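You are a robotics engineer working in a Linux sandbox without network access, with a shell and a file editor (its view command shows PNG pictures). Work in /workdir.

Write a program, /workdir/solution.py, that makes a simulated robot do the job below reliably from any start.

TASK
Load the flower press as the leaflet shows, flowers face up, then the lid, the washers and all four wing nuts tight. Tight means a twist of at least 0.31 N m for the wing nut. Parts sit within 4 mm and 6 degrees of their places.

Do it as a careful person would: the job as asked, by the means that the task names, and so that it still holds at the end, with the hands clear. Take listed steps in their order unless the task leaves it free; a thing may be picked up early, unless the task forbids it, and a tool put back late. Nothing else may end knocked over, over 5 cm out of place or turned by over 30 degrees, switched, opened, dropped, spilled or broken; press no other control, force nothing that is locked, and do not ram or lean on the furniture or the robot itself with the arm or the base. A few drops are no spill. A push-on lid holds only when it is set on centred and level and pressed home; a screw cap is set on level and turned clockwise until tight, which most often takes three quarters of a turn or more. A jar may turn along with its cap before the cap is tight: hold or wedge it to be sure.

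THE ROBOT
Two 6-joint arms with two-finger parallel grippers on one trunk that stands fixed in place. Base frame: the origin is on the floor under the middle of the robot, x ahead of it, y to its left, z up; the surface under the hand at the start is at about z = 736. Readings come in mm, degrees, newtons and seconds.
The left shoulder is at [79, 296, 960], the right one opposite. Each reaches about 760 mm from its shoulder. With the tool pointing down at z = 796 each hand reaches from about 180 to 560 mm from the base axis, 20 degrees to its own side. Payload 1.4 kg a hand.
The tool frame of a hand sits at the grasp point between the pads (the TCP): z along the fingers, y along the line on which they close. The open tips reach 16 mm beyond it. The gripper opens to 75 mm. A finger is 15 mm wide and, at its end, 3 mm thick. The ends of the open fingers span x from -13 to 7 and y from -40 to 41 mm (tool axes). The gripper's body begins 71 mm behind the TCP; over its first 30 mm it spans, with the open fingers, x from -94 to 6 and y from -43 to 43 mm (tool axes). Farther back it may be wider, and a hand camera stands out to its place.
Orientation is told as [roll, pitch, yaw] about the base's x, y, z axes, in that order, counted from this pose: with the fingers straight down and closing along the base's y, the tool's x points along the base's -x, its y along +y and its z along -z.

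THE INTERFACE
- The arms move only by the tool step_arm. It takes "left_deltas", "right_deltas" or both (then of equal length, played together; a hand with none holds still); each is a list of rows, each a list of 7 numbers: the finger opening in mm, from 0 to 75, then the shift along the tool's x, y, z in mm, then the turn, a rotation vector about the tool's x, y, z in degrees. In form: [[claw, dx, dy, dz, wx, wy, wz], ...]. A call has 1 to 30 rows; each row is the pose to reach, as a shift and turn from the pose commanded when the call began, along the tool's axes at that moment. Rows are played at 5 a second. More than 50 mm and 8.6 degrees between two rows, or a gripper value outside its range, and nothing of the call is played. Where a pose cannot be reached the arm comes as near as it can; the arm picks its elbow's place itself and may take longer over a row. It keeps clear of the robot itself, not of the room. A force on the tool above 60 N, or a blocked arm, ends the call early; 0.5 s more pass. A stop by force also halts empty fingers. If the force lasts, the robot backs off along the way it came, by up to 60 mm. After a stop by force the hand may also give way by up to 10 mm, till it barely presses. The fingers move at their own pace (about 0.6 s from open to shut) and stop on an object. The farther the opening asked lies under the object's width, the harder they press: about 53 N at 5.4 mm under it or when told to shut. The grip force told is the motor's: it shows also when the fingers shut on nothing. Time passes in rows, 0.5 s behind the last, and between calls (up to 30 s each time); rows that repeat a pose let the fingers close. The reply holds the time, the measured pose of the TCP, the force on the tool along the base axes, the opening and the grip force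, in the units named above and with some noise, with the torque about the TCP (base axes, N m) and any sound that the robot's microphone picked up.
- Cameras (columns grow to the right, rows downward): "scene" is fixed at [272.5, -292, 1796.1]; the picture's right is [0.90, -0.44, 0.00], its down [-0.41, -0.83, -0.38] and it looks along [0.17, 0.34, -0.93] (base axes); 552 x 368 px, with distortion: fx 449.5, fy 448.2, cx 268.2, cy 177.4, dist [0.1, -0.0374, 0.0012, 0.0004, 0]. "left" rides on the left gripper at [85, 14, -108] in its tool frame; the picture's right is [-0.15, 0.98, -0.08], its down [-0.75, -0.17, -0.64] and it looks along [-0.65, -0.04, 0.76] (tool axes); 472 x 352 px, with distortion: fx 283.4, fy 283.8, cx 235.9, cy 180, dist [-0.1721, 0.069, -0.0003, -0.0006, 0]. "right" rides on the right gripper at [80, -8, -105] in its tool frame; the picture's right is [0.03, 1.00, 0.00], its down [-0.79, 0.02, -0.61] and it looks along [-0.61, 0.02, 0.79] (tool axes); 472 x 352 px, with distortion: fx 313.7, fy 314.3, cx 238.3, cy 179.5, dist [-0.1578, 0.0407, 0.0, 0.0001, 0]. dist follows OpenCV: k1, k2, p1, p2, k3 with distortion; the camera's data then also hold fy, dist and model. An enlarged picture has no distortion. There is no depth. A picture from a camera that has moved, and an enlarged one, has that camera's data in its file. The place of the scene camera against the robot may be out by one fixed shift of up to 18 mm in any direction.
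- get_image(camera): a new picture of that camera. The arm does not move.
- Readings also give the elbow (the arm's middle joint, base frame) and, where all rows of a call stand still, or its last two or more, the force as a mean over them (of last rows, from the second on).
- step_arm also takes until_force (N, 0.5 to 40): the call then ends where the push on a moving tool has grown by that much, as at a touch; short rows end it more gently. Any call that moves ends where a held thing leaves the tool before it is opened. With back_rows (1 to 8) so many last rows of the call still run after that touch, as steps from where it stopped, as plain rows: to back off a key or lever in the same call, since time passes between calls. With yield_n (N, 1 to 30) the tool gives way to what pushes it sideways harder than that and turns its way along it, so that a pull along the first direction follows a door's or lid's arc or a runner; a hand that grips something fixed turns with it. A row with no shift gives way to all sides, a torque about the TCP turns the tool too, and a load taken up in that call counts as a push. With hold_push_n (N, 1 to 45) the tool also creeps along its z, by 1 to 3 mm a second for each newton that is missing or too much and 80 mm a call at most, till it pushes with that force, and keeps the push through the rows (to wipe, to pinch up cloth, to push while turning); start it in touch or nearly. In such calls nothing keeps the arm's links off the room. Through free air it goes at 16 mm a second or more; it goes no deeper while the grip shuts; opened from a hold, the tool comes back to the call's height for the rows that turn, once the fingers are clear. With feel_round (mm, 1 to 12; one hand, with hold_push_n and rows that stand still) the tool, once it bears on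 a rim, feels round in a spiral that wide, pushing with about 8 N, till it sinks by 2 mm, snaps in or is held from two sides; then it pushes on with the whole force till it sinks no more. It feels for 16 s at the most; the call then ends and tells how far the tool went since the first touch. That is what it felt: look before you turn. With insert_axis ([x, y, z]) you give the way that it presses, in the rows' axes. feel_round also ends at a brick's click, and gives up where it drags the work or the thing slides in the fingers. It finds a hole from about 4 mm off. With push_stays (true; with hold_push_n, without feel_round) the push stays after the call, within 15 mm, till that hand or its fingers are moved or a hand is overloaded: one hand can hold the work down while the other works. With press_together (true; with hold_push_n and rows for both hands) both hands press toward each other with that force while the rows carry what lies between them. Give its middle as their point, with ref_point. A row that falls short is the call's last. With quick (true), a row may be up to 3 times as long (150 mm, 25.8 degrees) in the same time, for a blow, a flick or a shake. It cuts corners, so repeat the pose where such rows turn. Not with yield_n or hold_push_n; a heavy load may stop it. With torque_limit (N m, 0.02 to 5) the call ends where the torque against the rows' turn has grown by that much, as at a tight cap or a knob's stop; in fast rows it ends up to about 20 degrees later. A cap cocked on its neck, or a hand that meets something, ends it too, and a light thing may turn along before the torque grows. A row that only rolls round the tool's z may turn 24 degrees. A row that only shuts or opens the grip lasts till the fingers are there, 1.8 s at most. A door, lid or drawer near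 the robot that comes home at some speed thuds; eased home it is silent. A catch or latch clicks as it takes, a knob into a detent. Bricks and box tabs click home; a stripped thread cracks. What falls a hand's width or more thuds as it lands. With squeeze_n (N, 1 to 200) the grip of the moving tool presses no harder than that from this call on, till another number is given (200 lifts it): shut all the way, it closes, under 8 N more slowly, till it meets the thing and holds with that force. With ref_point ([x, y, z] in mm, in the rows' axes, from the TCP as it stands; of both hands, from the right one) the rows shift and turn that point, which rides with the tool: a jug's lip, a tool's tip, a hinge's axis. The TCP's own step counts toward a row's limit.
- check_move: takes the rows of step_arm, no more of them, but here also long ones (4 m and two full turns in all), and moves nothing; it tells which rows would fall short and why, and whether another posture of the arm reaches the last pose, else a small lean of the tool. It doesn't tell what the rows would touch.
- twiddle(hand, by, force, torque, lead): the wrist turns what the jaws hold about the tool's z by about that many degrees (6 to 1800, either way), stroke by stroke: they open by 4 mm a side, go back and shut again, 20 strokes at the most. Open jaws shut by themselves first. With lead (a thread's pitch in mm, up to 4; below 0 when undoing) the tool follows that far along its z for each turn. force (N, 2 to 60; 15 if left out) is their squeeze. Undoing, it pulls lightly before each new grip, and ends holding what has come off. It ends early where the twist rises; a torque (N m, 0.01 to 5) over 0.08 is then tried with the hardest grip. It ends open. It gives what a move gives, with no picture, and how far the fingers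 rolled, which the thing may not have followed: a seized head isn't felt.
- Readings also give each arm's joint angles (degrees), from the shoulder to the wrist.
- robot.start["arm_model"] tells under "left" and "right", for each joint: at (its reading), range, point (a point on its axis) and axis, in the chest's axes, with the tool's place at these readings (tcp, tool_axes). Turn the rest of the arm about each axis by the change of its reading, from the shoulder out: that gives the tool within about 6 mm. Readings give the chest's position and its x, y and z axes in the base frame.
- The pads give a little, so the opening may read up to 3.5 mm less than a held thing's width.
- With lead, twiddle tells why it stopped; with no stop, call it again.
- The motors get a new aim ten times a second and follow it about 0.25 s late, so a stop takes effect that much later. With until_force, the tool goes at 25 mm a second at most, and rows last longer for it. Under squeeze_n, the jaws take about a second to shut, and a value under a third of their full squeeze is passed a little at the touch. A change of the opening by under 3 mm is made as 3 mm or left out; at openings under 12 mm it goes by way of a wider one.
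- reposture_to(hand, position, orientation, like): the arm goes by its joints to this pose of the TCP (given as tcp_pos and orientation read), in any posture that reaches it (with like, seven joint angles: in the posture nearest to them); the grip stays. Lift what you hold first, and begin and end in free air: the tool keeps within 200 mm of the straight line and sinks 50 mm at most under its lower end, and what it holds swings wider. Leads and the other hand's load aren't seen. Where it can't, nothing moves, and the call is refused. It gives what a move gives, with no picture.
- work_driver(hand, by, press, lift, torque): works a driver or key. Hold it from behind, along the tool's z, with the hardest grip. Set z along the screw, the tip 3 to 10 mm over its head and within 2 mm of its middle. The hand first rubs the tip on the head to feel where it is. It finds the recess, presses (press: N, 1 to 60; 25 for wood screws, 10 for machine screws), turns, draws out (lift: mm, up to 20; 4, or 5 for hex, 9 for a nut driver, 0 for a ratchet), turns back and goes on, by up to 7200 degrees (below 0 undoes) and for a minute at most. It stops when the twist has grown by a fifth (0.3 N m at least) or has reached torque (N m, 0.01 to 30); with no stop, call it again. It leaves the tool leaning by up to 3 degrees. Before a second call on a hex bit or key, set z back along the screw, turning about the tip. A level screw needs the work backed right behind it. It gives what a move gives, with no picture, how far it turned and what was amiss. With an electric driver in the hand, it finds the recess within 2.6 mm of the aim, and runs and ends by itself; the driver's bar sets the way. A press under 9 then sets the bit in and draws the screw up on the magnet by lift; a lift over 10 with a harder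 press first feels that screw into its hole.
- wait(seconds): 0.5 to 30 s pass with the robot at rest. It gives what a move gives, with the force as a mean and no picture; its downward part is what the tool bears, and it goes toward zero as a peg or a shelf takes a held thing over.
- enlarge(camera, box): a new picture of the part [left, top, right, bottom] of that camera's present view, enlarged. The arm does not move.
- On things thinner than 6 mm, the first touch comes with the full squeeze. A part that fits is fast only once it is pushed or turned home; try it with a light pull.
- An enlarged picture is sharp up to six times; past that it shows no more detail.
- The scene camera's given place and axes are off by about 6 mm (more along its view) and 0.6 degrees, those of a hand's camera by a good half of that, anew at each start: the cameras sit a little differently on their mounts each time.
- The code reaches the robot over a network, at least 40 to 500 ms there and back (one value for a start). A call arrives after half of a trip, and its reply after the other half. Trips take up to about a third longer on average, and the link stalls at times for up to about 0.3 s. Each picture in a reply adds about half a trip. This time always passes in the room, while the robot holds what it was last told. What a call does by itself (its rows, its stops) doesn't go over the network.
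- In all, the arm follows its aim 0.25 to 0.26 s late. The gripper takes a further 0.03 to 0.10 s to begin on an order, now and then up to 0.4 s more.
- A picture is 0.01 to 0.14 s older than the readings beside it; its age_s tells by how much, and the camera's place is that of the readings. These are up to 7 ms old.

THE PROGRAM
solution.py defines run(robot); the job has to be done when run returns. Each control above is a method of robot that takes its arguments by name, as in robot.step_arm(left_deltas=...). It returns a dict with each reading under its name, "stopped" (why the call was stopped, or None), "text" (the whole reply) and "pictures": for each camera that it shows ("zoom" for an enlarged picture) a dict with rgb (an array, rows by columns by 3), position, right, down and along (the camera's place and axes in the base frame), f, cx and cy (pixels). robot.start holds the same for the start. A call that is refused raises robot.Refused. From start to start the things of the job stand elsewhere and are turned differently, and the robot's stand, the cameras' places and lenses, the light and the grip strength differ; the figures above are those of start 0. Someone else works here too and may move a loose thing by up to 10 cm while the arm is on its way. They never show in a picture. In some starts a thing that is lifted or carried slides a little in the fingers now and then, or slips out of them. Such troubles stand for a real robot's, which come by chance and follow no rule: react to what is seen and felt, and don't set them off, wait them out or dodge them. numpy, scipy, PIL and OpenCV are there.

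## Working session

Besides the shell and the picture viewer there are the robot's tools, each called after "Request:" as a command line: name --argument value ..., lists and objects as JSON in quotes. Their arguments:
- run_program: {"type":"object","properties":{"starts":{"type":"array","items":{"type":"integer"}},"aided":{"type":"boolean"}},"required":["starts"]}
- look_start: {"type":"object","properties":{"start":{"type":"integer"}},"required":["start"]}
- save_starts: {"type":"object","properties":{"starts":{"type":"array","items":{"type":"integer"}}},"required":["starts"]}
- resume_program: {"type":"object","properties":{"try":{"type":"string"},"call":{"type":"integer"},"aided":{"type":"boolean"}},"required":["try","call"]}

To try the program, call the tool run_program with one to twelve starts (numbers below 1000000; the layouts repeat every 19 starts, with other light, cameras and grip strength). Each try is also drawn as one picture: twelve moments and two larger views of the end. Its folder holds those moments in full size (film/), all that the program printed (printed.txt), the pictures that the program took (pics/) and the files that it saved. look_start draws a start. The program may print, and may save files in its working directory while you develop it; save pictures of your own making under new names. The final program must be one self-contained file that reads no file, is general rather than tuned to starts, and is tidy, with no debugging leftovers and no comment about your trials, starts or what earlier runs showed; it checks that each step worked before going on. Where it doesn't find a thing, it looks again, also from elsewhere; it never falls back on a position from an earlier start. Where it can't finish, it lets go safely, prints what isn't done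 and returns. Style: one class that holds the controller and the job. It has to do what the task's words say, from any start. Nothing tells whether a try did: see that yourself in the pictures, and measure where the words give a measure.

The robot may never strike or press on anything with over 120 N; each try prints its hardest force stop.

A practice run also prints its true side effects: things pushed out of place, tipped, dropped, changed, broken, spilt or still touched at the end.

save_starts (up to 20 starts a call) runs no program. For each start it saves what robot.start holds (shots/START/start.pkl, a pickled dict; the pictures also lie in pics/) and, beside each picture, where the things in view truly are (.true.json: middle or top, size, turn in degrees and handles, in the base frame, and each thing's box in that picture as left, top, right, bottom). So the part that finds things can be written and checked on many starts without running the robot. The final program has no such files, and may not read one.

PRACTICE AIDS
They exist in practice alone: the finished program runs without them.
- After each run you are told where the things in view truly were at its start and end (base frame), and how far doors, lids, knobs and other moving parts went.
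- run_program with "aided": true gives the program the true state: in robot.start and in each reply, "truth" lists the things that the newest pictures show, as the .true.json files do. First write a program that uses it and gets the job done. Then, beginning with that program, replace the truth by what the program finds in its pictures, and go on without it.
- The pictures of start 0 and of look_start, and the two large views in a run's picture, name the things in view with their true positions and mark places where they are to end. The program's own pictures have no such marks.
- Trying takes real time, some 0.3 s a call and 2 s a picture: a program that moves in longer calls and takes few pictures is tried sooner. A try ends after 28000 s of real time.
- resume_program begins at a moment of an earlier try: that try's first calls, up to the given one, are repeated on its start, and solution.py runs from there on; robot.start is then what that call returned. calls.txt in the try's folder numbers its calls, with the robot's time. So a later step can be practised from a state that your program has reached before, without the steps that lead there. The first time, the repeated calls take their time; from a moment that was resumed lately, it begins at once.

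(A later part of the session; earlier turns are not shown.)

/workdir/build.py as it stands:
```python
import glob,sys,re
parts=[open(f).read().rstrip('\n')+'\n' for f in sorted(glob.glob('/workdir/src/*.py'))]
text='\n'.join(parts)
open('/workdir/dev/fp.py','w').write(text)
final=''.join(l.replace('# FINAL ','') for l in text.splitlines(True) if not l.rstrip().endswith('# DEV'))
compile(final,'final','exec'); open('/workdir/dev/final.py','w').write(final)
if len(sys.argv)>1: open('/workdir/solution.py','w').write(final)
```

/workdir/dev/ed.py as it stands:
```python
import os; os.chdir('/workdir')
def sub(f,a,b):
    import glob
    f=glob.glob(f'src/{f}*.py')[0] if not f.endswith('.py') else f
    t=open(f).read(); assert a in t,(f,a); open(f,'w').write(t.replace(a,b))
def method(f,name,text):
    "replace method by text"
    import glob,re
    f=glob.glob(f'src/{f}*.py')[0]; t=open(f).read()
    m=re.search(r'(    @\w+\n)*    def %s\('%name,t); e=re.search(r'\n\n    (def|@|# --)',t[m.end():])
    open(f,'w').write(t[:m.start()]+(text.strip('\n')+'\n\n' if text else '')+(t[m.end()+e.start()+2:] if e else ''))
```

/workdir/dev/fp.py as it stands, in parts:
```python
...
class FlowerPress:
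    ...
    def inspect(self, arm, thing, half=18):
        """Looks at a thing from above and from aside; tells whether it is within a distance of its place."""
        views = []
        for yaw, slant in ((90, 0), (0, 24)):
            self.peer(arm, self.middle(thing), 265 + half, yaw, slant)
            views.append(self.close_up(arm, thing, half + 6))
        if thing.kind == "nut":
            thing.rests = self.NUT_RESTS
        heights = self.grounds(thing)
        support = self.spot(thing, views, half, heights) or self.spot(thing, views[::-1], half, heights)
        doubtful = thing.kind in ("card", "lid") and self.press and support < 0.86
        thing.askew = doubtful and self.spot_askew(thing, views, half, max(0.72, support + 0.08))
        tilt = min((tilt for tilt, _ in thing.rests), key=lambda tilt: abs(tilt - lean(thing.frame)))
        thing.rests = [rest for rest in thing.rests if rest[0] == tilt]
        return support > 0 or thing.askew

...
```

Request:
run_program --starts '[38,39,40,41,43,44,46,47,48,50,51,55]' --aided true

```text
start 38: the program ran to its end; ended at 375 s after 204 calls; force stops 0; side effects: none; picture: runs/037_start38/film.png
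truly, at the start (base frame, mm): flower press base middle [547.0, 99.0, 772.0], turned 51.0 degrees; spacer card middle [609.0, 291.0, 751.0], turned -102.0 degrees; daisy blotter middle [679.0, 271.0, 751.0], turned 69.0 degrees; spacer card middle [457.0, 327.0, 751.0], turned 71.0 degrees; pansy blotter middle [636.0, 433.0, 751.0], turned -86.0 degrees; spacer card middle [560.0, 447.0, 751.0], turned 87.0 degrees; fern blotter middle [717.0, 417.0, 751.0], turned 83.0 degrees; spacer card middle [535.0, 310.0, 751.0], turned -102.0 degrees; flower press lid middle [602.0, -122.0, 767.0], turned -94.0 degrees; thick washer middle [534.0, -56.0, 752.0], turned -92.0 degrees; thick washer middle [532.0, -107.0, 752.0], turned 79.0 degrees; thick washer middle [529.0, -166.0, 752.0], turned -96.0 degrees; thick washer middle [525.0, -224.0, 752.0], turned -68.0 degrees; wing nut middle [405.0, -9.0, 741.0], turned 14.0 degrees; wing nut middle [448.0, -287.0, 742.0], turned 86.0 degrees; wing nut middle [388.0, -200.0, 742.0], turned -60.0 degrees
truly, at the end (base frame, mm): flower press base middle [342.0, -9.0, 772.0], turned 55.0 degrees; spacer card middle [445.0, 304.0, 751.0], turned -99.0 degrees; daisy blotter middle [516.0, 287.0, 751.0], turned 72.0 degrees; spacer card middle [291.0, 331.0, 751.0], turned 74.0 degrees; pansy blotter middle [465.0, 446.0, 751.0], turned -83.0 degrees; spacer card middle [388.0, 457.0, 751.0], turned 90.0 degrees; fern blotter middle [547.0, 435.0, 751.0], turned 86.0 degrees; spacer card middle [370.0, 318.0, 751.0], turned -99.0 degrees; flower press lid middle [602.0, -122.0, 767.0], turned -94.0 degrees; thick washer middle [534.0, -56.0, 752.0], turned -92.0 degrees; thick washer middle [532.0, -107.0, 752.0],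 turned 79.0 degrees; thick washer middle [529.0, -166.0, 752.0], turned -96.0 degrees; thick washer middle [525.0, -224.0, 752.0], turned -68.0 degrees; wing nut middle [448.0, -287.0, 742.0], turned 86.0 degrees; wing nut middle [388.0, -200.0, 742.0], turned -60.0 degrees; wing nut middle [442.0, -198.0, 749.0], turned 169.0 degrees

start 39: the program ran to its end; ended at 306 s after 162 calls; force stops 0; side effects: none; picture: runs/037_start39/film.png
truly, at the start (base frame, mm): flower press base middle [532.0, 10.0, 779.0], turned 71.0 degrees; spacer card middle [418.0, 201.0, 761.0], turned 89.0 degrees; daisy blotter middle [564.0, 184.0, 761.0], turned 84.0 degrees; spacer card middle [639.0, 179.0, 761.0], turned 81.0 degrees; pansy blotter middle [505.0, 333.0, 761.0], turned -80.0 degrees; spacer card middle [492.0, 185.0, 761.0], turned 83.0 degrees; fern blotter middle [660.0, 317.0, 761.0], turned -108.0 degrees; spacer card middle [582.0, 323.0, 761.0], turned 80.0 degrees; flower press lid middle [537.0, -191.0, 777.0], turned -175.0 degrees; thick washer middle [526.0, -264.0, 760.0], turned 104.0 degrees; thick washer middle [540.0, -315.0, 760.0], turned 107.0 degrees; wing nut middle [414.0, -185.0, 757.0], turned -9.0 degrees; wing nut middle [413.0, -219.0, 757.0], turned 76.0 degrees; wing nut middle [394.0, -299.0, 753.0], turned -128.0 degrees; wing nut middle [474.0, -358.0, 757.0], turned 167.0 degrees; iron middle [283.0, 756.0, 958.0], turned -88.0 degrees
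truly, at the end (base frame, mm): flower press base middle [345.0, -25.0, 779.0], turned 53.0 degrees; spacer card middle [316.0, 221.0, 761.0], turned 89.0 degrees; daisy blotter middle [463.0, 205.0, 761.0], turned 84.0 degrees; spacer card middle [537.0, 201.0, 761.0], turned 82.0 degrees; pansy blotter middle [402.0, 354.0, 761.0], turned -80.0 degrees; spacer card middle [390.0, 206.0, 761.0], turned 84.0 degrees; fern blotter middle [557.0, 339.0, 761.0], turned -107.0 degrees; spacer card middle [479.0, 344.0, 761.0], turned 80.0 degrees; flower press lid middle [537.0, -191.0, 777.0], turned -175.0 degrees; thick washer middle [526.0, -264.0, 760.0], turned 104.0 degrees; thick washer middle [540.0, -315.0, 760.0], turned 107.0 degrees; wing nut middle [414.0, -185.0, 757.0], turned -9.0 degrees; wing nut middle [413.0, -219.0, 757.0], turned 76.0 degrees; wing nut middle [394.0, -299.0, 753.0], turned -128.0 degrees; wing nut middle [474.0, -358.0, 757.0], turned 167.0 degrees; wing nut tray middle [530.0, -233.0, 752.0], turned -74.0 degrees

start 40: the program ran to its end; ended at 445 s after 249 calls; force stops 0; side effects: none; picture: runs/037_start40/film.png
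truly, at the start (base frame, mm): flower press base middle [502.0, 67.0, 776.0], turned -108.0 degrees; spacer card middle [503.0, 394.0, 754.0], turned 80.0 degrees; daisy blotter middle [540.0, 239.0, 754.0], turned 87.0 degrees; spacer card middle [613.0, 220.0, 754.0], turned -96.0 degrees; pansy blotter middle [470.0, 255.0, 754.0], turned 91.0 degrees; spacer card middle [575.0, 378.0, 754.0], turned -95.0 degrees; fern blotter middle [396.0, 272.0, 754.0], turned 85.0 degrees; spacer card middle [648.0, 362.0, 754.0], turned 78.0 degrees; flower press lid middle [539.0, -144.0, 771.0], turned 139.0 degrees; thick washer middle [494.0, -204.0, 753.0], turned -106.0 degrees; thick washer middle [476.0, -257.0, 753.0], turned 46.0 degrees; wing nut middle [394.0, -76.0, 744.0], turned 100.0 degrees; wing nut middle [389.0, -239.0, 748.0], turned 158.0 degrees; wing nut middle [354.0, -142.0, 744.0], turned -26.0 degrees; wing nut middle [406.0, -212.0, 751.0], turned 140.0 degrees; wing nut tray middle [514.0, -179.0, 745.0], turned -106.0 degrees
truly, at the end (base frame, mm): flower press base middle [343.0, -15.0, 776.0], turned -126.0 degrees; spacer card middle [404.0, 432.0, 754.0], turned 81.0 degrees; daisy blotter middle [443.0, 277.0, 754.0], turned 88.0 degrees; spacer card middle [516.0, 260.0, 754.0], turned -95.0 degrees; pansy blotter middle [373.0, 293.0, 754.0], turned 91.0 degrees; spacer card middle [476.0, 417.0, 754.0], turned -95.0 degrees; fern blotter middle [299.0, 309.0, 754.0], turned 85.0 degrees; spacer card middle [550.0, 401.0, 754.0], turned 79.0 degrees; flower press lid middle [539.0, -144.0, 771.0], turned 139.0 degrees; thick washer middle [494.0, -204.0, 753.0], turned -106.0 degrees; thick washer middle [476.0, -257.0, 753.0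], turned 46.0 degrees; wing nut middle [312.0, -192.0, 747.0], turned -152.0 degrees; wing nut middle [389.0, -239.0, 748.0], turned 158.0 degrees; wing nut middle [324.0, -389.0, 747.0], turned -3.0 degrees; wing nut middle [406.0, -212.0, 751.0], turned 140.0 degrees; wing nut tray middle [514.0, -179.0, 745.0], turned -106.0 degrees

start 41: the program ran to its end; ended at 353 s after 198 calls; force stops 0; side effects: none; picture: runs/037_start41/film.png
truly, at the start (base frame, mm): flower press base middle [521.0, 99.0, 777.0], turned 5.0 degrees; spacer card middle [536.0, 461.0, 758.0], turned 101.0 degrees; daisy blotter middle [394.0, 290.0, 758.0], turned -81.0 degrees; spacer card middle [628.0, 320.0, 758.0], turned -79.0 degrees; fern blotter middle [472.0, 303.0, 758.0], turned 88.0 degrees; spacer card middle [462.0, 446.0, 758.0], turned -78.0 degrees; pansy blotter middle [549.0, 307.0, 758.0], turned -73.0 degrees; spacer card middle [610.0, 466.0, 758.0], turned 91.0 degrees; flower press lid middle [587.0, -119.0, 773.0], turned 45.0 degrees; thick washer middle [523.0, -71.0, 757.0], turned 112.0 degrees; thick washer middle [567.0, -241.0, 757.0], turned 96.0 degrees; wing nut middle [381.0, -16.0, 751.0], turned -101.0 degrees; wing nut middle [326.0, -133.0, 751.0], turned 116.0 degrees; wing nut middle [475.0, -233.0, 754.0], turned -54.0 degrees; wing nut middle [497.0, -265.0, 754.0], turned 54.0 degrees; iron middle [243.0, 854.0, 957.0], turned -85.0 degrees
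truly, at the end (base frame, mm): flower press base middle [338.0, -4.0, 777.0], turned 56.0 degrees; spacer card middle [456.0, 436.0, 758.0], turned 101.0 degrees; daisy blotter middle [314.0, 265.0, 758.0], turned -81.0 degrees; spacer card middle [548.0, 296.0, 758.0], turned -79.0 degrees; fern blotter middle [393.0, 278.0, 758.0], turned 88.0 degrees; spacer card middle [382.0, 422.0, 758.0], turned -78.0 degrees; pansy blotter middle [470.0, 282.0, 758.0], turned -73.0 degrees; spacer card middle [530.0, 442.0, 758.0], turned 91.0 degrees; flower press lid middle [587.0, -119.0, 773.0], turned 45.0 degrees; thick washer middle [523.0, -71.0, 757.0], turned 112.0 degrees; thick washer middle [567.0, -241.0, 757.0], turned 96.0 degrees; wing nut middle [336.0, -218.0, 751.0], turned -179.0 degrees; wing nut middle [475.0, -233.0, 754.0], turned -54.0 degrees; wing nut middle [497.0, -265.0, 754.0], turned 54.0 degrees; wing nut tray middle [557.0, -154.0, 749.0], turned -75.0 degrees; blotter tray middle [425.0, 354.0, 749.0], turned -84.0 degrees

start 43: the program ran to its end; ended at 347 s after 177 calls; force stops 0; side effects: none; picture: runs/037_start43/film.png
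truly, at the start (base frame, mm): flower press base middle [514.0, 19.0, 778.0], turned -158.0 degrees; spacer card middle [510.0, 232.0, 760.0], turned -86.0 degrees; daisy blotter middle [664.0, 246.0, 760.0], turned 96.0 degrees; spacer card middle [570.0, 378.0, 760.0], turned 89.0 degrees; pansy blotter middle [491.0, 372.0, 760.0], turned -84.0 degrees; spacer card middle [593.0, 242.0, 760.0], turned 98.0 degrees; fern blotter middle [438.0, 223.0, 760.0], turned 84.0 degrees; spacer card middle [645.0, 394.0, 760.0], turned 100.0 degrees; flower press lid middle [640.0, -186.0, 773.0], turned 98.0 degrees; thick washer middle [547.0, -109.0, 759.0], turned -75.0 degrees; thick washer middle [558.0, -158.0, 759.0], turned -81.0 degrees; thick washer middle [567.0, -213.0, 759.0], turned 101.0 degrees; thick washer middle [574.0, -264.0, 759.0], turned 84.0 degrees; wing nut middle [454.0, 87.0, 752.0], turned -82.0 degrees; wing nut middle [478.0, -201.0, 756.0], turned 68.0 degrees; wing nut middle [406.0, -181.0, 752.0], turned 178.0 degrees
truly, at the end (base frame, mm): flower press base middle [335.0, -12.0, 778.0], turned -126.0 degrees; spacer card middle [396.0, 229.0, 760.0], turned -86.0 degrees; daisy blotter middle [550.0, 243.0, 760.0], turned 96.0 degrees; spacer card middle [456.0, 375.0, 760.0], turned 89.0 degrees; pansy blotter middle [377.0, 370.0, 760.0], turned -84.0 degrees; spacer card middle [479.0, 239.0, 760.0], turned 98.0 degrees; fern blotter middle [324.0, 220.0, 760.0], turned 84.0 degrees; spacer card middle [532.0, 391.0, 760.0], turned 100.0 degrees; flower press lid middle [640.0, -186.0, 773.0], turned 98.0 degrees; thick washer middle [547.0, -109.0, 759.0], turned -75.0 degrees; thick washer middle [558.0, -158.0, 759.0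], turned -81.0 degrees; thick washer middle [567.0, -213.0, 759.0], turned 101.0 degrees; thick washer middle [574.0, -264.0, 759.0], turned 84.0 degrees; wing nut middle [233.0, 201.0, 752.0], turned -45.0 degrees; wing nut middle [478.0, -201.0, 756.0], turned 68.0 degrees; wing nut middle [406.0, -181.0, 752.0], turned 178.0 degrees

start 44: the program ran to its end; ended at 312 s after 187 calls; force stops 0; side effects: none; picture: runs/037_start44/film.png
truly, at the start (base frame, mm): flower press base middle [523.0, 34.0, 778.0], turned 130.0 degrees; spacer card middle [420.0, 225.0, 758.0], turned 78.0 degrees; daisy blotter middle [499.0, 221.0, 758.0], turned -88.0 degrees; spacer card middle [573.0, 217.0, 758.0], turned -81.0 degrees; pansy blotter middle [649.0, 209.0, 758.0], turned -66.0 degrees; spacer card middle [505.0, 366.0, 758.0], turned -96.0 degrees; fern blotter middle [655.0, 358.0, 758.0], turned -102.0 degrees; spacer card middle [579.0, 362.0, 758.0], turned -107.0 degrees; flower press lid middle [529.0, -264.0, 774.0], turned 52.0 degrees; thick washer middle [485.0, -143.0, 757.0], turned -97.0 degrees; thick washer middle [486.0, -199.0, 757.0], turned -77.0 degrees; thick washer middle [485.0, -253.0, 757.0], turned 77.0 degrees; wing nut middle [352.0, 188.0, 751.0], turned 27.0 degrees; wing nut middle [318.0, -256.0, 751.0], turned 131.0 degrees; wing nut middle [392.0, -241.0, 755.0], turned -50.0 degrees; wing nut middle [415.0, -282.0, 755.0], turned -31.0 degrees
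truly, at the end (base frame, mm): flower press base middle [352.0, -13.0, 778.0], turned 56.0 degrees; spacer card middle [316.0, 231.0, 758.0], turned 78.0 degrees; daisy blotter middle [394.0, 228.0, 758.0], turned -88.0 degrees; spacer card middle [468.0, 224.0, 758.0], turned -80.0 degrees; pansy blotter middle [544.0, 216.0, 758.0], turned -66.0 degrees; spacer card middle [400.0, 373.0, 758.0], turned -96.0 degrees; fern blotter middle [550.0, 365.0, 758.0], turned -102.0 degrees; spacer card middle [474.0, 369.0, 758.0], turned -107.0 degrees; flower press lid middle [529.0, -264.0, 774.0], turned 52.0 degrees; thick washer middle [485.0, -143.0, 757.0], turned -97.0 degrees; wing nut middle [303.0, 97.0, 751.0], turned -1.0 degrees; wing nut middle [318.0, -256.0, 751.0], turned 131.0 degrees; wing nut middle [392.0, -241.0, 755.0], turned -50.0 degrees; wing nut middle [415.0, -282.0, 755.0], turned -31.0 degrees; wing nut tray middle [498.0, -226.0, 749.0], turned -89.0 degrees; blotter tray middle [435.0, 298.0, 749.0], turned -94.0 degrees

start 46: the program ran to its end; ended at 360 s after 168 calls; force stops 0; side effects: none; picture: runs/037_start46/film.png
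truly, at the start (base frame, mm): flower press base middle [527.0, 5.0, 780.0], turned -180.0 degrees; spacer card middle [550.0, 395.0, 759.0], turned 76.0 degrees; daisy blotter middle [481.0, 246.0, 759.0], turned -84.0 degrees; spacer card middle [565.0, 247.0, 759.0], turned 95.0 degrees; fern blotter middle [477.0, 396.0, 759.0], turned -95.0 degrees; spacer card middle [404.0, 243.0, 759.0], turned -75.0 degrees; pansy blotter middle [636.0, 252.0, 759.0], turned 98.0 degrees; spacer card middle [636.0, 399.0, 759.0], turned -87.0 degrees; flower press lid middle [655.0, -147.0, 774.0], turned -156.0 degrees; thick washer middle [553.0, -118.0, 760.0], turned -86.0 degrees; thick washer middle [557.0, -177.0, 760.0], turned 102.0 degrees; thick washer middle [561.0, -228.0, 760.0], turned 85.0 degrees; thick washer middle [565.0, -285.0, 760.0], turned -85.0 degrees; wing nut middle [475.0, -124.0, 757.0], turned 111.0 degrees; wing nut middle [412.0, -264.0, 752.0], turned 13.0 degrees; wing nut middle [439.0, -199.0, 752.0], turned -55.0 degrees
truly, at the end (base frame, mm): flower press base middle [346.0, 1.0, 780.0], turned -125.0 degrees; spacer card middle [452.0, 399.0, 759.0], turned 77.0 degrees; daisy blotter middle [383.0, 249.0, 759.0], turned -83.0 degrees; spacer card middle [467.0, 252.0, 759.0], turned 96.0 degrees; fern blotter middle [378.0, 399.0, 759.0], turned -95.0 degrees; spacer card middle [306.0, 246.0, 759.0], turned -75.0 degrees; pansy blotter middle [539.0, 257.0, 759.0], turned 98.0 degrees; spacer card middle [538.0, 404.0, 759.0], turned -87.0 degrees; flower press lid middle [655.0, -147.0, 774.0], turned -156.0 degrees; thick washer middle [553.0, -118.0, 760.0], turned -86.0 degrees; thick washer middle [557.0, -177.0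, 760.0], turned 102.0 degrees; thick washer middle [561.0, -228.0, 760.0], turned 85.0 degrees; thick washer middle [565.0, -285.0, 760.0], turned -85.0 degrees; wing nut middle [475.0, -124.0, 757.0], turned 111.0 degrees; wing nut middle [412.0, -264.0, 752.0], turned 13.0 degrees; wing nut middle [439.0, -199.0, 752.0], turned -55.0 degrees

start 47: the program ran to its end; ended at 315 s after 178 calls; force stops 0; side effects: none; picture: runs/037_start47/film.png
truly, at the start (base frame, mm): flower press base middle [551.0, 95.0, 779.0], turned -169.0 degrees; spacer card middle [412.0, 228.0, 759.0], turned -87.0 degrees; daisy blotter middle [643.0, 247.0, 759.0], turned 93.0 degrees; spacer card middle [630.0, 392.0, 759.0], turned -95.0 degrees; fern blotter middle [490.0, 235.0, 759.0], turned -87.0 degrees; spacer card middle [482.0, 381.0, 759.0], turned -99.0 degrees; pansy blotter middle [556.0, 384.0, 759.0], turned -84.0 degrees; spacer card middle [568.0, 246.0, 759.0], turned 99.0 degrees; flower press lid middle [589.0, -135.0, 775.0], turned 157.0 degrees; thick washer middle [527.0, -176.0, 759.0], turned -79.0 degrees; thick washer middle [537.0, -224.0, 759.0], turned 99.0 degrees; thick washer middle [549.0, -276.0, 759.0], turned 78.0 degrees; wing nut middle [351.0, -30.0, 752.0], turned -4.0 degrees; wing nut middle [413.0, -287.0, 752.0], turned -100.0 degrees; wing nut middle [326.0, -179.0, 752.0], turned 27.0 degrees; wing nut middle [476.0, -288.0, 756.0], turned 51.0 degrees
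truly, at the end (base frame, mm): flower press base middle [341.0, 1.0, 779.0], turned -124.0 degrees; spacer card middle [316.0, 250.0, 759.0], turned -88.0 degrees; daisy blotter middle [548.0, 269.0, 759.0], turned 93.0 degrees; spacer card middle [535.0, 414.0, 759.0], turned -95.0 degrees; fern blotter middle [395.0, 256.0, 759.0], turned -87.0 degrees; spacer card middle [386.0, 403.0, 759.0], turned -99.0 degrees; pansy blotter middle [461.0, 406.0, 759.0], turned -85.0 degrees; spacer card middle [472.0, 268.0, 759.0], turned 99.0 degrees; flower press lid middle [589.0, -135.0, 775.0], turned 157.0 degrees; thick washer middle [516.0, -124.0, 759.0], turned -79.0 degrees; thick washer middle [527.0, -176.0, 759.0], turned -79.0 degrees; thick washer middle [537.0, -224.0, 759.0], turned 99.0 degrees; thick washer middle [549.0, -276.0, 759.0], turned 78.0 degrees; wing nut middle [341.0, -374.0, 752.0], turned 0.0 degrees; wing nut middle [413.0, -287.0, 752.0], turned -100.0 degrees; wing nut middle [326.0, -179.0, 752.0], turned 27.0 degrees

start 48: the program ran to its end; ended at 384 s after 187 calls; force stops 0; side effects: none; picture: runs/037_start48/film.png
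truly, at the start (base frame, mm): flower press base middle [528.0, 14.0, 778.0], turned 104.0 degrees; spacer card middle [615.0, 334.0, 757.0], turned -89.0 degrees; daisy blotter middle [674.0, 176.0, 757.0], turned 75.0 degrees; spacer card middle [446.0, 204.0, 757.0], turned -107.0 degrees; pansy blotter middle [599.0, 193.0, 757.0], turned 81.0 degrees; spacer card middle [540.0, 346.0, 757.0], turned -98.0 degrees; fern blotter middle [694.0, 329.0, 757.0], turned 104.0 degrees; spacer card middle [523.0, 197.0, 757.0], turned 88.0 degrees; flower press lid middle [606.0, -173.0, 774.0], turned -52.0 degrees; thick washer middle [552.0, -204.0, 757.0], turned -80.0 degrees; thick washer middle [574.0, -322.0, 757.0], turned -79.0 degrees; wing nut middle [457.0, -170.0, 754.0], turned 93.0 degrees; wing nut middle [482.0, -242.0, 751.0], turned -167.0 degrees; wing nut middle [415.0, -312.0, 747.0], turned 78.0 degrees; wing nut middle [494.0, -320.0, 754.0], turned -58.0 degrees; iron middle [344.0, 780.0, 958.0], turned -89.0 degrees
truly, at the end (base frame, mm): flower press base middle [360.0, -14.0, 778.0], turned 58.0 degrees; spacer card middle [482.0, 368.0, 757.0], turned -87.0 degrees; daisy blotter middle [546.0, 212.0, 757.0], turned 76.0 degrees; spacer card middle [317.0, 234.0, 757.0], turned -105.0 degrees; pansy blotter middle [470.0, 227.0, 757.0], turned 82.0 degrees; spacer card middle [406.0, 379.0, 757.0], turned -97.0 degrees; fern blotter middle [561.0, 366.0, 757.0], turned 105.0 degrees; spacer card middle [394.0, 229.0, 757.0], turned 90.0 degrees; flower press lid middle [606.0, -173.0, 774.0], turned -52.0 degrees; thick washer middle [552.0, -204.0, 757.0], turned -80.0 degrees; wing nut middle [457.0, -170.0, 754.0], turned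 93.0 degrees; wing nut middle [415.0, -312.0, 747.0], turned 78.0 degrees; blotter tray middle [438.0, 301.0, 748.0], turned -95.0 degrees; wing nut tray middle [569.0, -230.0, 749.0], turned -80.0 degrees; iron middle [344.0, 780.0, 958.0], turned -89.0 degrees

start 50: the program ran to its end; ended at 313 s after 179 calls; force stops 0; side effects: none; picture: runs/037_start50/film.png
truly, at the start (base frame, mm): flower press base middle [525.0, 169.0, 776.0], turned 153.0 degrees; spacer card middle [441.0, 356.0, 755.0], turned 101.0 degrees; daisy blotter middle [650.0, 492.0, 755.0], turned 90.0 degrees; spacer card middle [658.0, 352.0, 755.0], turned -75.0 degrees; pansy blotter middle [513.0, 353.0, 755.0], turned 94.0 degrees; spacer card middle [509.0, 496.0, 755.0], turned -83.0 degrees; fern blotter middle [580.0, 355.0, 755.0], turned 93.0 degrees; spacer card middle [583.0, 495.0, 755.0], turned -91.0 degrees; flower press lid middle [586.0, -76.0, 770.0], turned -117.0 degrees; thick washer middle [525.0, -1.0, 753.0], turned 89.0 degrees; thick washer middle [523.0, -57.0, 753.0], turned 100.0 degrees; thick washer middle [529.0, -179.0, 753.0], turned -83.0 degrees; wing nut middle [367.0, 35.0, 747.0], turned 135.0 degrees; wing nut middle [394.0, -138.0, 747.0], turned 43.0 degrees; wing nut middle [290.0, -215.0, 747.0], turned 103.0 degrees; wing nut middle [438.0, -191.0, 751.0], turned -21.0 degrees
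truly, at the end (base frame, mm): flower press base middle [341.0, 62.0, 776.0], turned -124.0 degrees; spacer card middle [312.0, 347.0, 755.0], turned 104.0 degrees; daisy blotter middle [515.0, 490.0, 755.0], turned 92.0 degrees; spacer card middle [529.0, 350.0, 755.0], turned -73.0 degrees; pansy blotter middle [384.0, 347.0, 755.0], turned 96.0 degrees; spacer card middle [374.0, 490.0, 755.0], turned -81.0 degrees; fern blotter middle [450.0, 351.0, 755.0], turned 95.0 degrees; spacer card middle [449.0, 491.0, 755.0], turned -89.0 degrees; flower press lid middle [586.0, -76.0, 770.0], turned -117.0 degrees; thick washer middle [525.0, -1.0, 753.0], turned 89.0 degrees; thick washer middle [523.0, -57.0, 753.0], turned 100.0 degrees; thick washer middle [529.0, -179.0, 753.0], turned -83.0 degrees; wing nut middle [344.0, -378.0, 747.0], turned -180.0 degrees; wing nut middle [394.0, -138.0, 747.0], turned 43.0 degrees; wing nut middle [290.0, -215.0, 747.0], turned 103.0 degrees; wing nut middle [438.0, -191.0, 751.0], turned -21.0 degrees

start 51: the program ran to its end; ended at 373 s after 232 calls; force stops 0; side effects: none; picture: runs/037_start51/film.png
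truly, at the start (base frame, mm): flower press base middle [511.0, 89.0, 772.0], turned 7.0 degrees; spacer card middle [414.0, 277.0, 755.0], turned -93.0 degrees; daisy blotter middle [513.0, 404.0, 755.0], turned -104.0 degrees; spacer card middle [640.0, 246.0, 755.0], turned -83.0 degrees; pansy blotter middle [590.0, 399.0, 755.0], turned -106.0 degrees; spacer card middle [565.0, 254.0, 755.0], turned 84.0 degrees; fern blotter middle [485.0, 266.0, 755.0], turned -87.0 degrees; spacer card middle [665.0, 385.0, 755.0], turned 80.0 degrees; flower press lid middle [550.0, -118.0, 768.0], turned -109.0 degrees; thick washer middle [496.0, -78.0, 753.0], turned -88.0 degrees; thick washer middle [492.0, -134.0, 754.0], turned -93.0 degrees; thick washer middle [489.0, -191.0, 753.0], turned -85.0 degrees; thick washer middle [485.0, -252.0, 753.0], turned -93.0 degrees; wing nut middle [329.0, -94.0, 744.0], turned -2.0 degrees; wing nut middle [279.0, -135.0, 744.0], turned 35.0 degrees; wing nut middle [304.0, -250.0, 744.0], turned 44.0 degrees
truly, at the end (base frame, mm): flower press base middle [333.0, 21.0, 772.0], turned 54.0 degrees; spacer card middle [288.0, 280.0, 755.0], turned -92.0 degrees; daisy blotter middle [386.0, 408.0, 755.0], turned -103.0 degrees; spacer card middle [514.0, 251.0, 755.0], turned -83.0 degrees; pansy blotter middle [462.0, 404.0, 755.0], turned -106.0 degrees; spacer card middle [439.0, 258.0, 755.0], turned 85.0 degrees; fern blotter middle [359.0, 270.0, 755.0], turned -86.0 degrees; spacer card middle [538.0, 390.0, 755.0], turned 80.0 degrees; flower press lid middle [550.0, -118.0, 768.0], turned -109.0 degrees; thick washer middle [496.0, -78.0, 753.0], turned -88.0 degrees; thick washer middle [489.0, -191.0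, 753.0], turned -85.0 degrees; wing nut middle [300.0, -131.0, 747.0], turned 17.0 degrees; wing nut middle [342.0, -378.0, 747.0], turned -1.0 degrees; wing nut middle [304.0, -250.0, 744.0], turned 44.0 degrees; wing nut middle [415.0, -268.0, 750.0], turned -94.0 degrees; wing nut tray middle [503.0, -163.0, 745.0], turned -93.0 degrees

start 55: the program ran to its end; ended at 412 s after 249 calls; force stops 0; side effects: none; picture: runs/037_start55/film.png
truly, at the start (base frame, mm): flower press base middle [513.0, 104.0, 783.0], turned -160.0 degrees; spacer card middle [609.0, 407.0, 764.0], turned -103.0 degrees; daisy blotter middle [446.0, 304.0, 764.0], turned -101.0 degrees; spacer card middle [655.0, 258.0, 764.0], turned 82.0 degrees; fern blotter middle [536.0, 424.0, 764.0], turned -108.0 degrees; spacer card middle [508.0, 290.0, 764.0], turned -95.0 degrees; pansy blotter middle [582.0, 281.0, 764.0], turned 69.0 degrees; spacer card middle [674.0, 392.0, 764.0], turned -106.0 degrees; flower press lid middle [560.0, -125.0, 780.0], turned 34.0 degrees; thick washer middle [533.0, -49.0, 764.0], turned 60.0 degrees; thick washer middle [515.0, -99.0, 764.0], turned -96.0 degrees; thick washer middle [481.0, -199.0, 764.0], turned -102.0 degrees; wing nut middle [361.0, -41.0, 754.0], turned -90.0 degrees; wing nut middle [319.0, -260.0, 754.0], turned -91.0 degrees; wing nut middle [348.0, -94.0, 754.0], turned 123.0 degrees; wing nut middle [406.0, -159.0, 761.0], turned -134.0 degrees
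truly, at the end (base frame, mm): flower press base middle [345.0, -3.0, 783.0], turned -124.0 degrees; spacer card middle [474.0, 411.0, 764.0], turned -102.0 degrees; daisy blotter middle [314.0, 304.0, 764.0], turned -99.0 degrees; spacer card middle [524.0, 264.0, 764.0], turned 84.0 degrees; fern blotter middle [400.0, 426.0, 764.0], turned -106.0 degrees; spacer card middle [376.0, 291.0, 764.0], turned -94.0 degrees; pansy blotter middle [450.0, 284.0, 764.0], turned 71.0 degrees; spacer card middle [539.0, 398.0, 764.0], turned -105.0 degrees; flower press lid middle [560.0, -125.0, 780.0], turned 34.0 degrees; thick washer middle [533.0, -49.0, 764.0], turned 60.0 degrees; wing nut middle [350.0, -379.0, 757.0], turned -173.0 degrees; wing nut middle [304.0, -137.0, 757.0], turned -179.0 degrees; wing nut tray middle [518.0, -129.0, 756.0], turned -109.0 degrees; blotter tray middle [427.0, 350.0, 755.0], turned -100.0 degrees
```

```bash
cd /workdir; tail -12 runs/037_start38/log.txt
```

```text
  File "/workdir/dev/harness.py", line 62, in install
    super().install(kind,place,face)
    ~~~~~~~~~~~~~~~^^^^^^^^^^^^^^^^^
  File "/workdir/dev/fp.py", line 1900, in install
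    part = self.fetch(kind, face, lambda *how: best_seat(*how)[0], placed)
  File "/workdir/dev/fp.py", line 1640, in fetch
    thing = min(choice, key=trouble)
  File "/workdir/dev/fp.py", line 1627, in trouble
    on_press = self.outside(self.press, self.middle(thing)) < 60 * thing.askew
                                                              ~~~^~~~~~~~~~~~~
TypeError: unsupported operand type(s) for *: 'int' and 'NoneType'
CK fail 204 t=375 real=430
```

```bash
cd /workdir; python3 - <<'E'
import sys; sys.path.insert(0,'/workdir/dev')
from ed import *
sub('55','''in ("card", "lid") and self.press and support < 0.86''','''in ("card", "lid") and self.press is not None and support < 0.86''')
E
python3 build.py; python3 -m pyflakes dev/fp.py 2>&1 | head; cat tmp/t2.py | head -30; cat dev/mock.py | head -50; rm -rf runs/037_*; df -h /workdir | tail -1
```

```text
python3.13: No module named pyflakes
import sys; sys.path.insert(0,'/workdir/dev')
from mock import *
s=offline(sys.argv[1],int(sys.argv[2])); Dev.budget=1e9
for t in s.fitted+s.things: t.rests=[(0,0)]
Z={id(n):62.0 for n in s.on_press('nut')}
class M(Mock):
    def nut(m,a):
        T=s.hand(a); p=apply(T,(0,0,16))
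        for n in s.on_press('nut'):
            c=apply(s.press.frame,n.seat[:3,3])
            if norm((c-p)[:2])<6 and p[2]<c[2]+9 and m.claw[a.name]<10: return n
    def width(m,a): return 12.4 if m.nut(a) else m.claw[a.name]
    def twist(m,a):
        n=m.nut(a)
        if not n: return 0.05
        z=Z[id(n)]; return 0.06+max(0,59.65-z)*0.486+max(0,58.7-z)*360*0.03
    def moved(m,a,T0,T1):
        n=m.nut(a)
        if n: Z[id(n)]+=gap(T1,T0)[5]/360
s.robot=M(s)
s.look=lambda *a,**k:None; s.see_press=lambda v:True; s.mark=lambda n:print('MARK',n,s.n,s.now['time_s'])
def see_nut(arm,nut):
    nut.seat[2,3]=Z[id(nut)]*s.scale; nut.frame=s.press.frame@nut.seat; print('see',Z[id(nut)]); return True
s.see_nut=see_nut
frames={}
def drag(th,goal):
    for a in sorted(s.arms,key=lambda a:-lean(s.hand(a))): s.park(a)
    s.press.frame=goal@pose(spin(float(sys.argv[3]))); print('DRAG',goal[:3,3],bearing(goal[:,0]),s.n); frames[s.n]=s.press.frame
frames[0]=s.press.frame
s.drag=drag; s.find_press=lambda:None; s.tell=lambda *a:None
from harness import *
class Mock:
    class Refused(Exception): pass
    def __init__(m,s): m.s=s; m.aim={a.name:a.aim for a in s.arms}; m.q={a.name:a.q.copy() for a in s.arms}; m.t=s.now['time_s']; m.claw={a.name:a.claw for a in s.arms}; m.rows=0; m.trace=[]
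    def reply(m):
        s=m.s; r=dict(s.now); r['stopped']=None; r['text']='time_s'; r['time_s']=m.t; r.pop('truth',None)
        for a in s.arms:
            q=m.q[a.name]; T=s.chain(a,q)[0]; j=np.zeros(7); j[JOINTS]=q
            r[a.name+'_joint angles']=j.round(1).tolist(); r[a.name+'_tcp_pos']=T[:3,3].round(1).tolist()
            r[a.name+'_orientation']=Rotation.from_matrix(T[:3,:3]@DOWN).as_euler('xyz',degrees=True).round(1).tolist()
            r[a.name+'_opening']=m.width(a); r[a.name+'_ft_torque']=[0,0,m.twist(a)]
        return r
    def width(m,a): return m.claw[a.name]
    def twist(m,a): return 0.05
    def moved(m,a,T0,T1): pass
    def step_arm(m,quick=False,**k):
        s=m.s
        for a in s.arms:
            rows=k.get(a.name+'_deltas')
            if not rows: continue
            assert 1<=len(rows)<=30
            R=np.array(rows); assert np.isfinite(R).all(); D=np.diff(np.vstack([np.zeros(7),R]),axis=0)
            base=m.aim[a.name]
            for r in rows:
                new=base@pose(rot(r[4:]),r[1:4]); g=gap(new,m.aim[a.name]); f=3 if quick else 1
                assert norm(g[:3])<=50*f and norm(g[3:])<=8.6*f,(g,quick)
                m.aim[a.name]=new; m.claw[a.name]=r[0]
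                if len(k)==2 and 'left_deltas' in k and 'right_deltas' in k and r is not rows[-1]: continue
                qa=s.joints_for(a,new)[0]; q=m.q[a.name]; w,mid=s.friction(a,q)
                q1=np.clip(q,qa-mid-w,qa-mid+w); m.q[a.name]=q1
                H=lambda q:a.foot@s.chain(a,q+s.sag(a,q)+a.offset)[0]
                m.moved(a,H(q),H(q1)); m.trace.append((s.n,a.name,H(q1),m.width(a),q1))
            n=len(rows)
        m.t+=0.2*n+0.5+0.3; m.rows+=n
        return m.reply()
    def wait(m,seconds): m.t+=seconds; return m.reply()
    def reposture_to(m,hand,**k):
        a=getattr(m.s,hand); m.aim[hand]=m.s.chain(a,m.q[hand])[0]; return m.reply()
/dev/vda        252G   13G   69G  16% /
```

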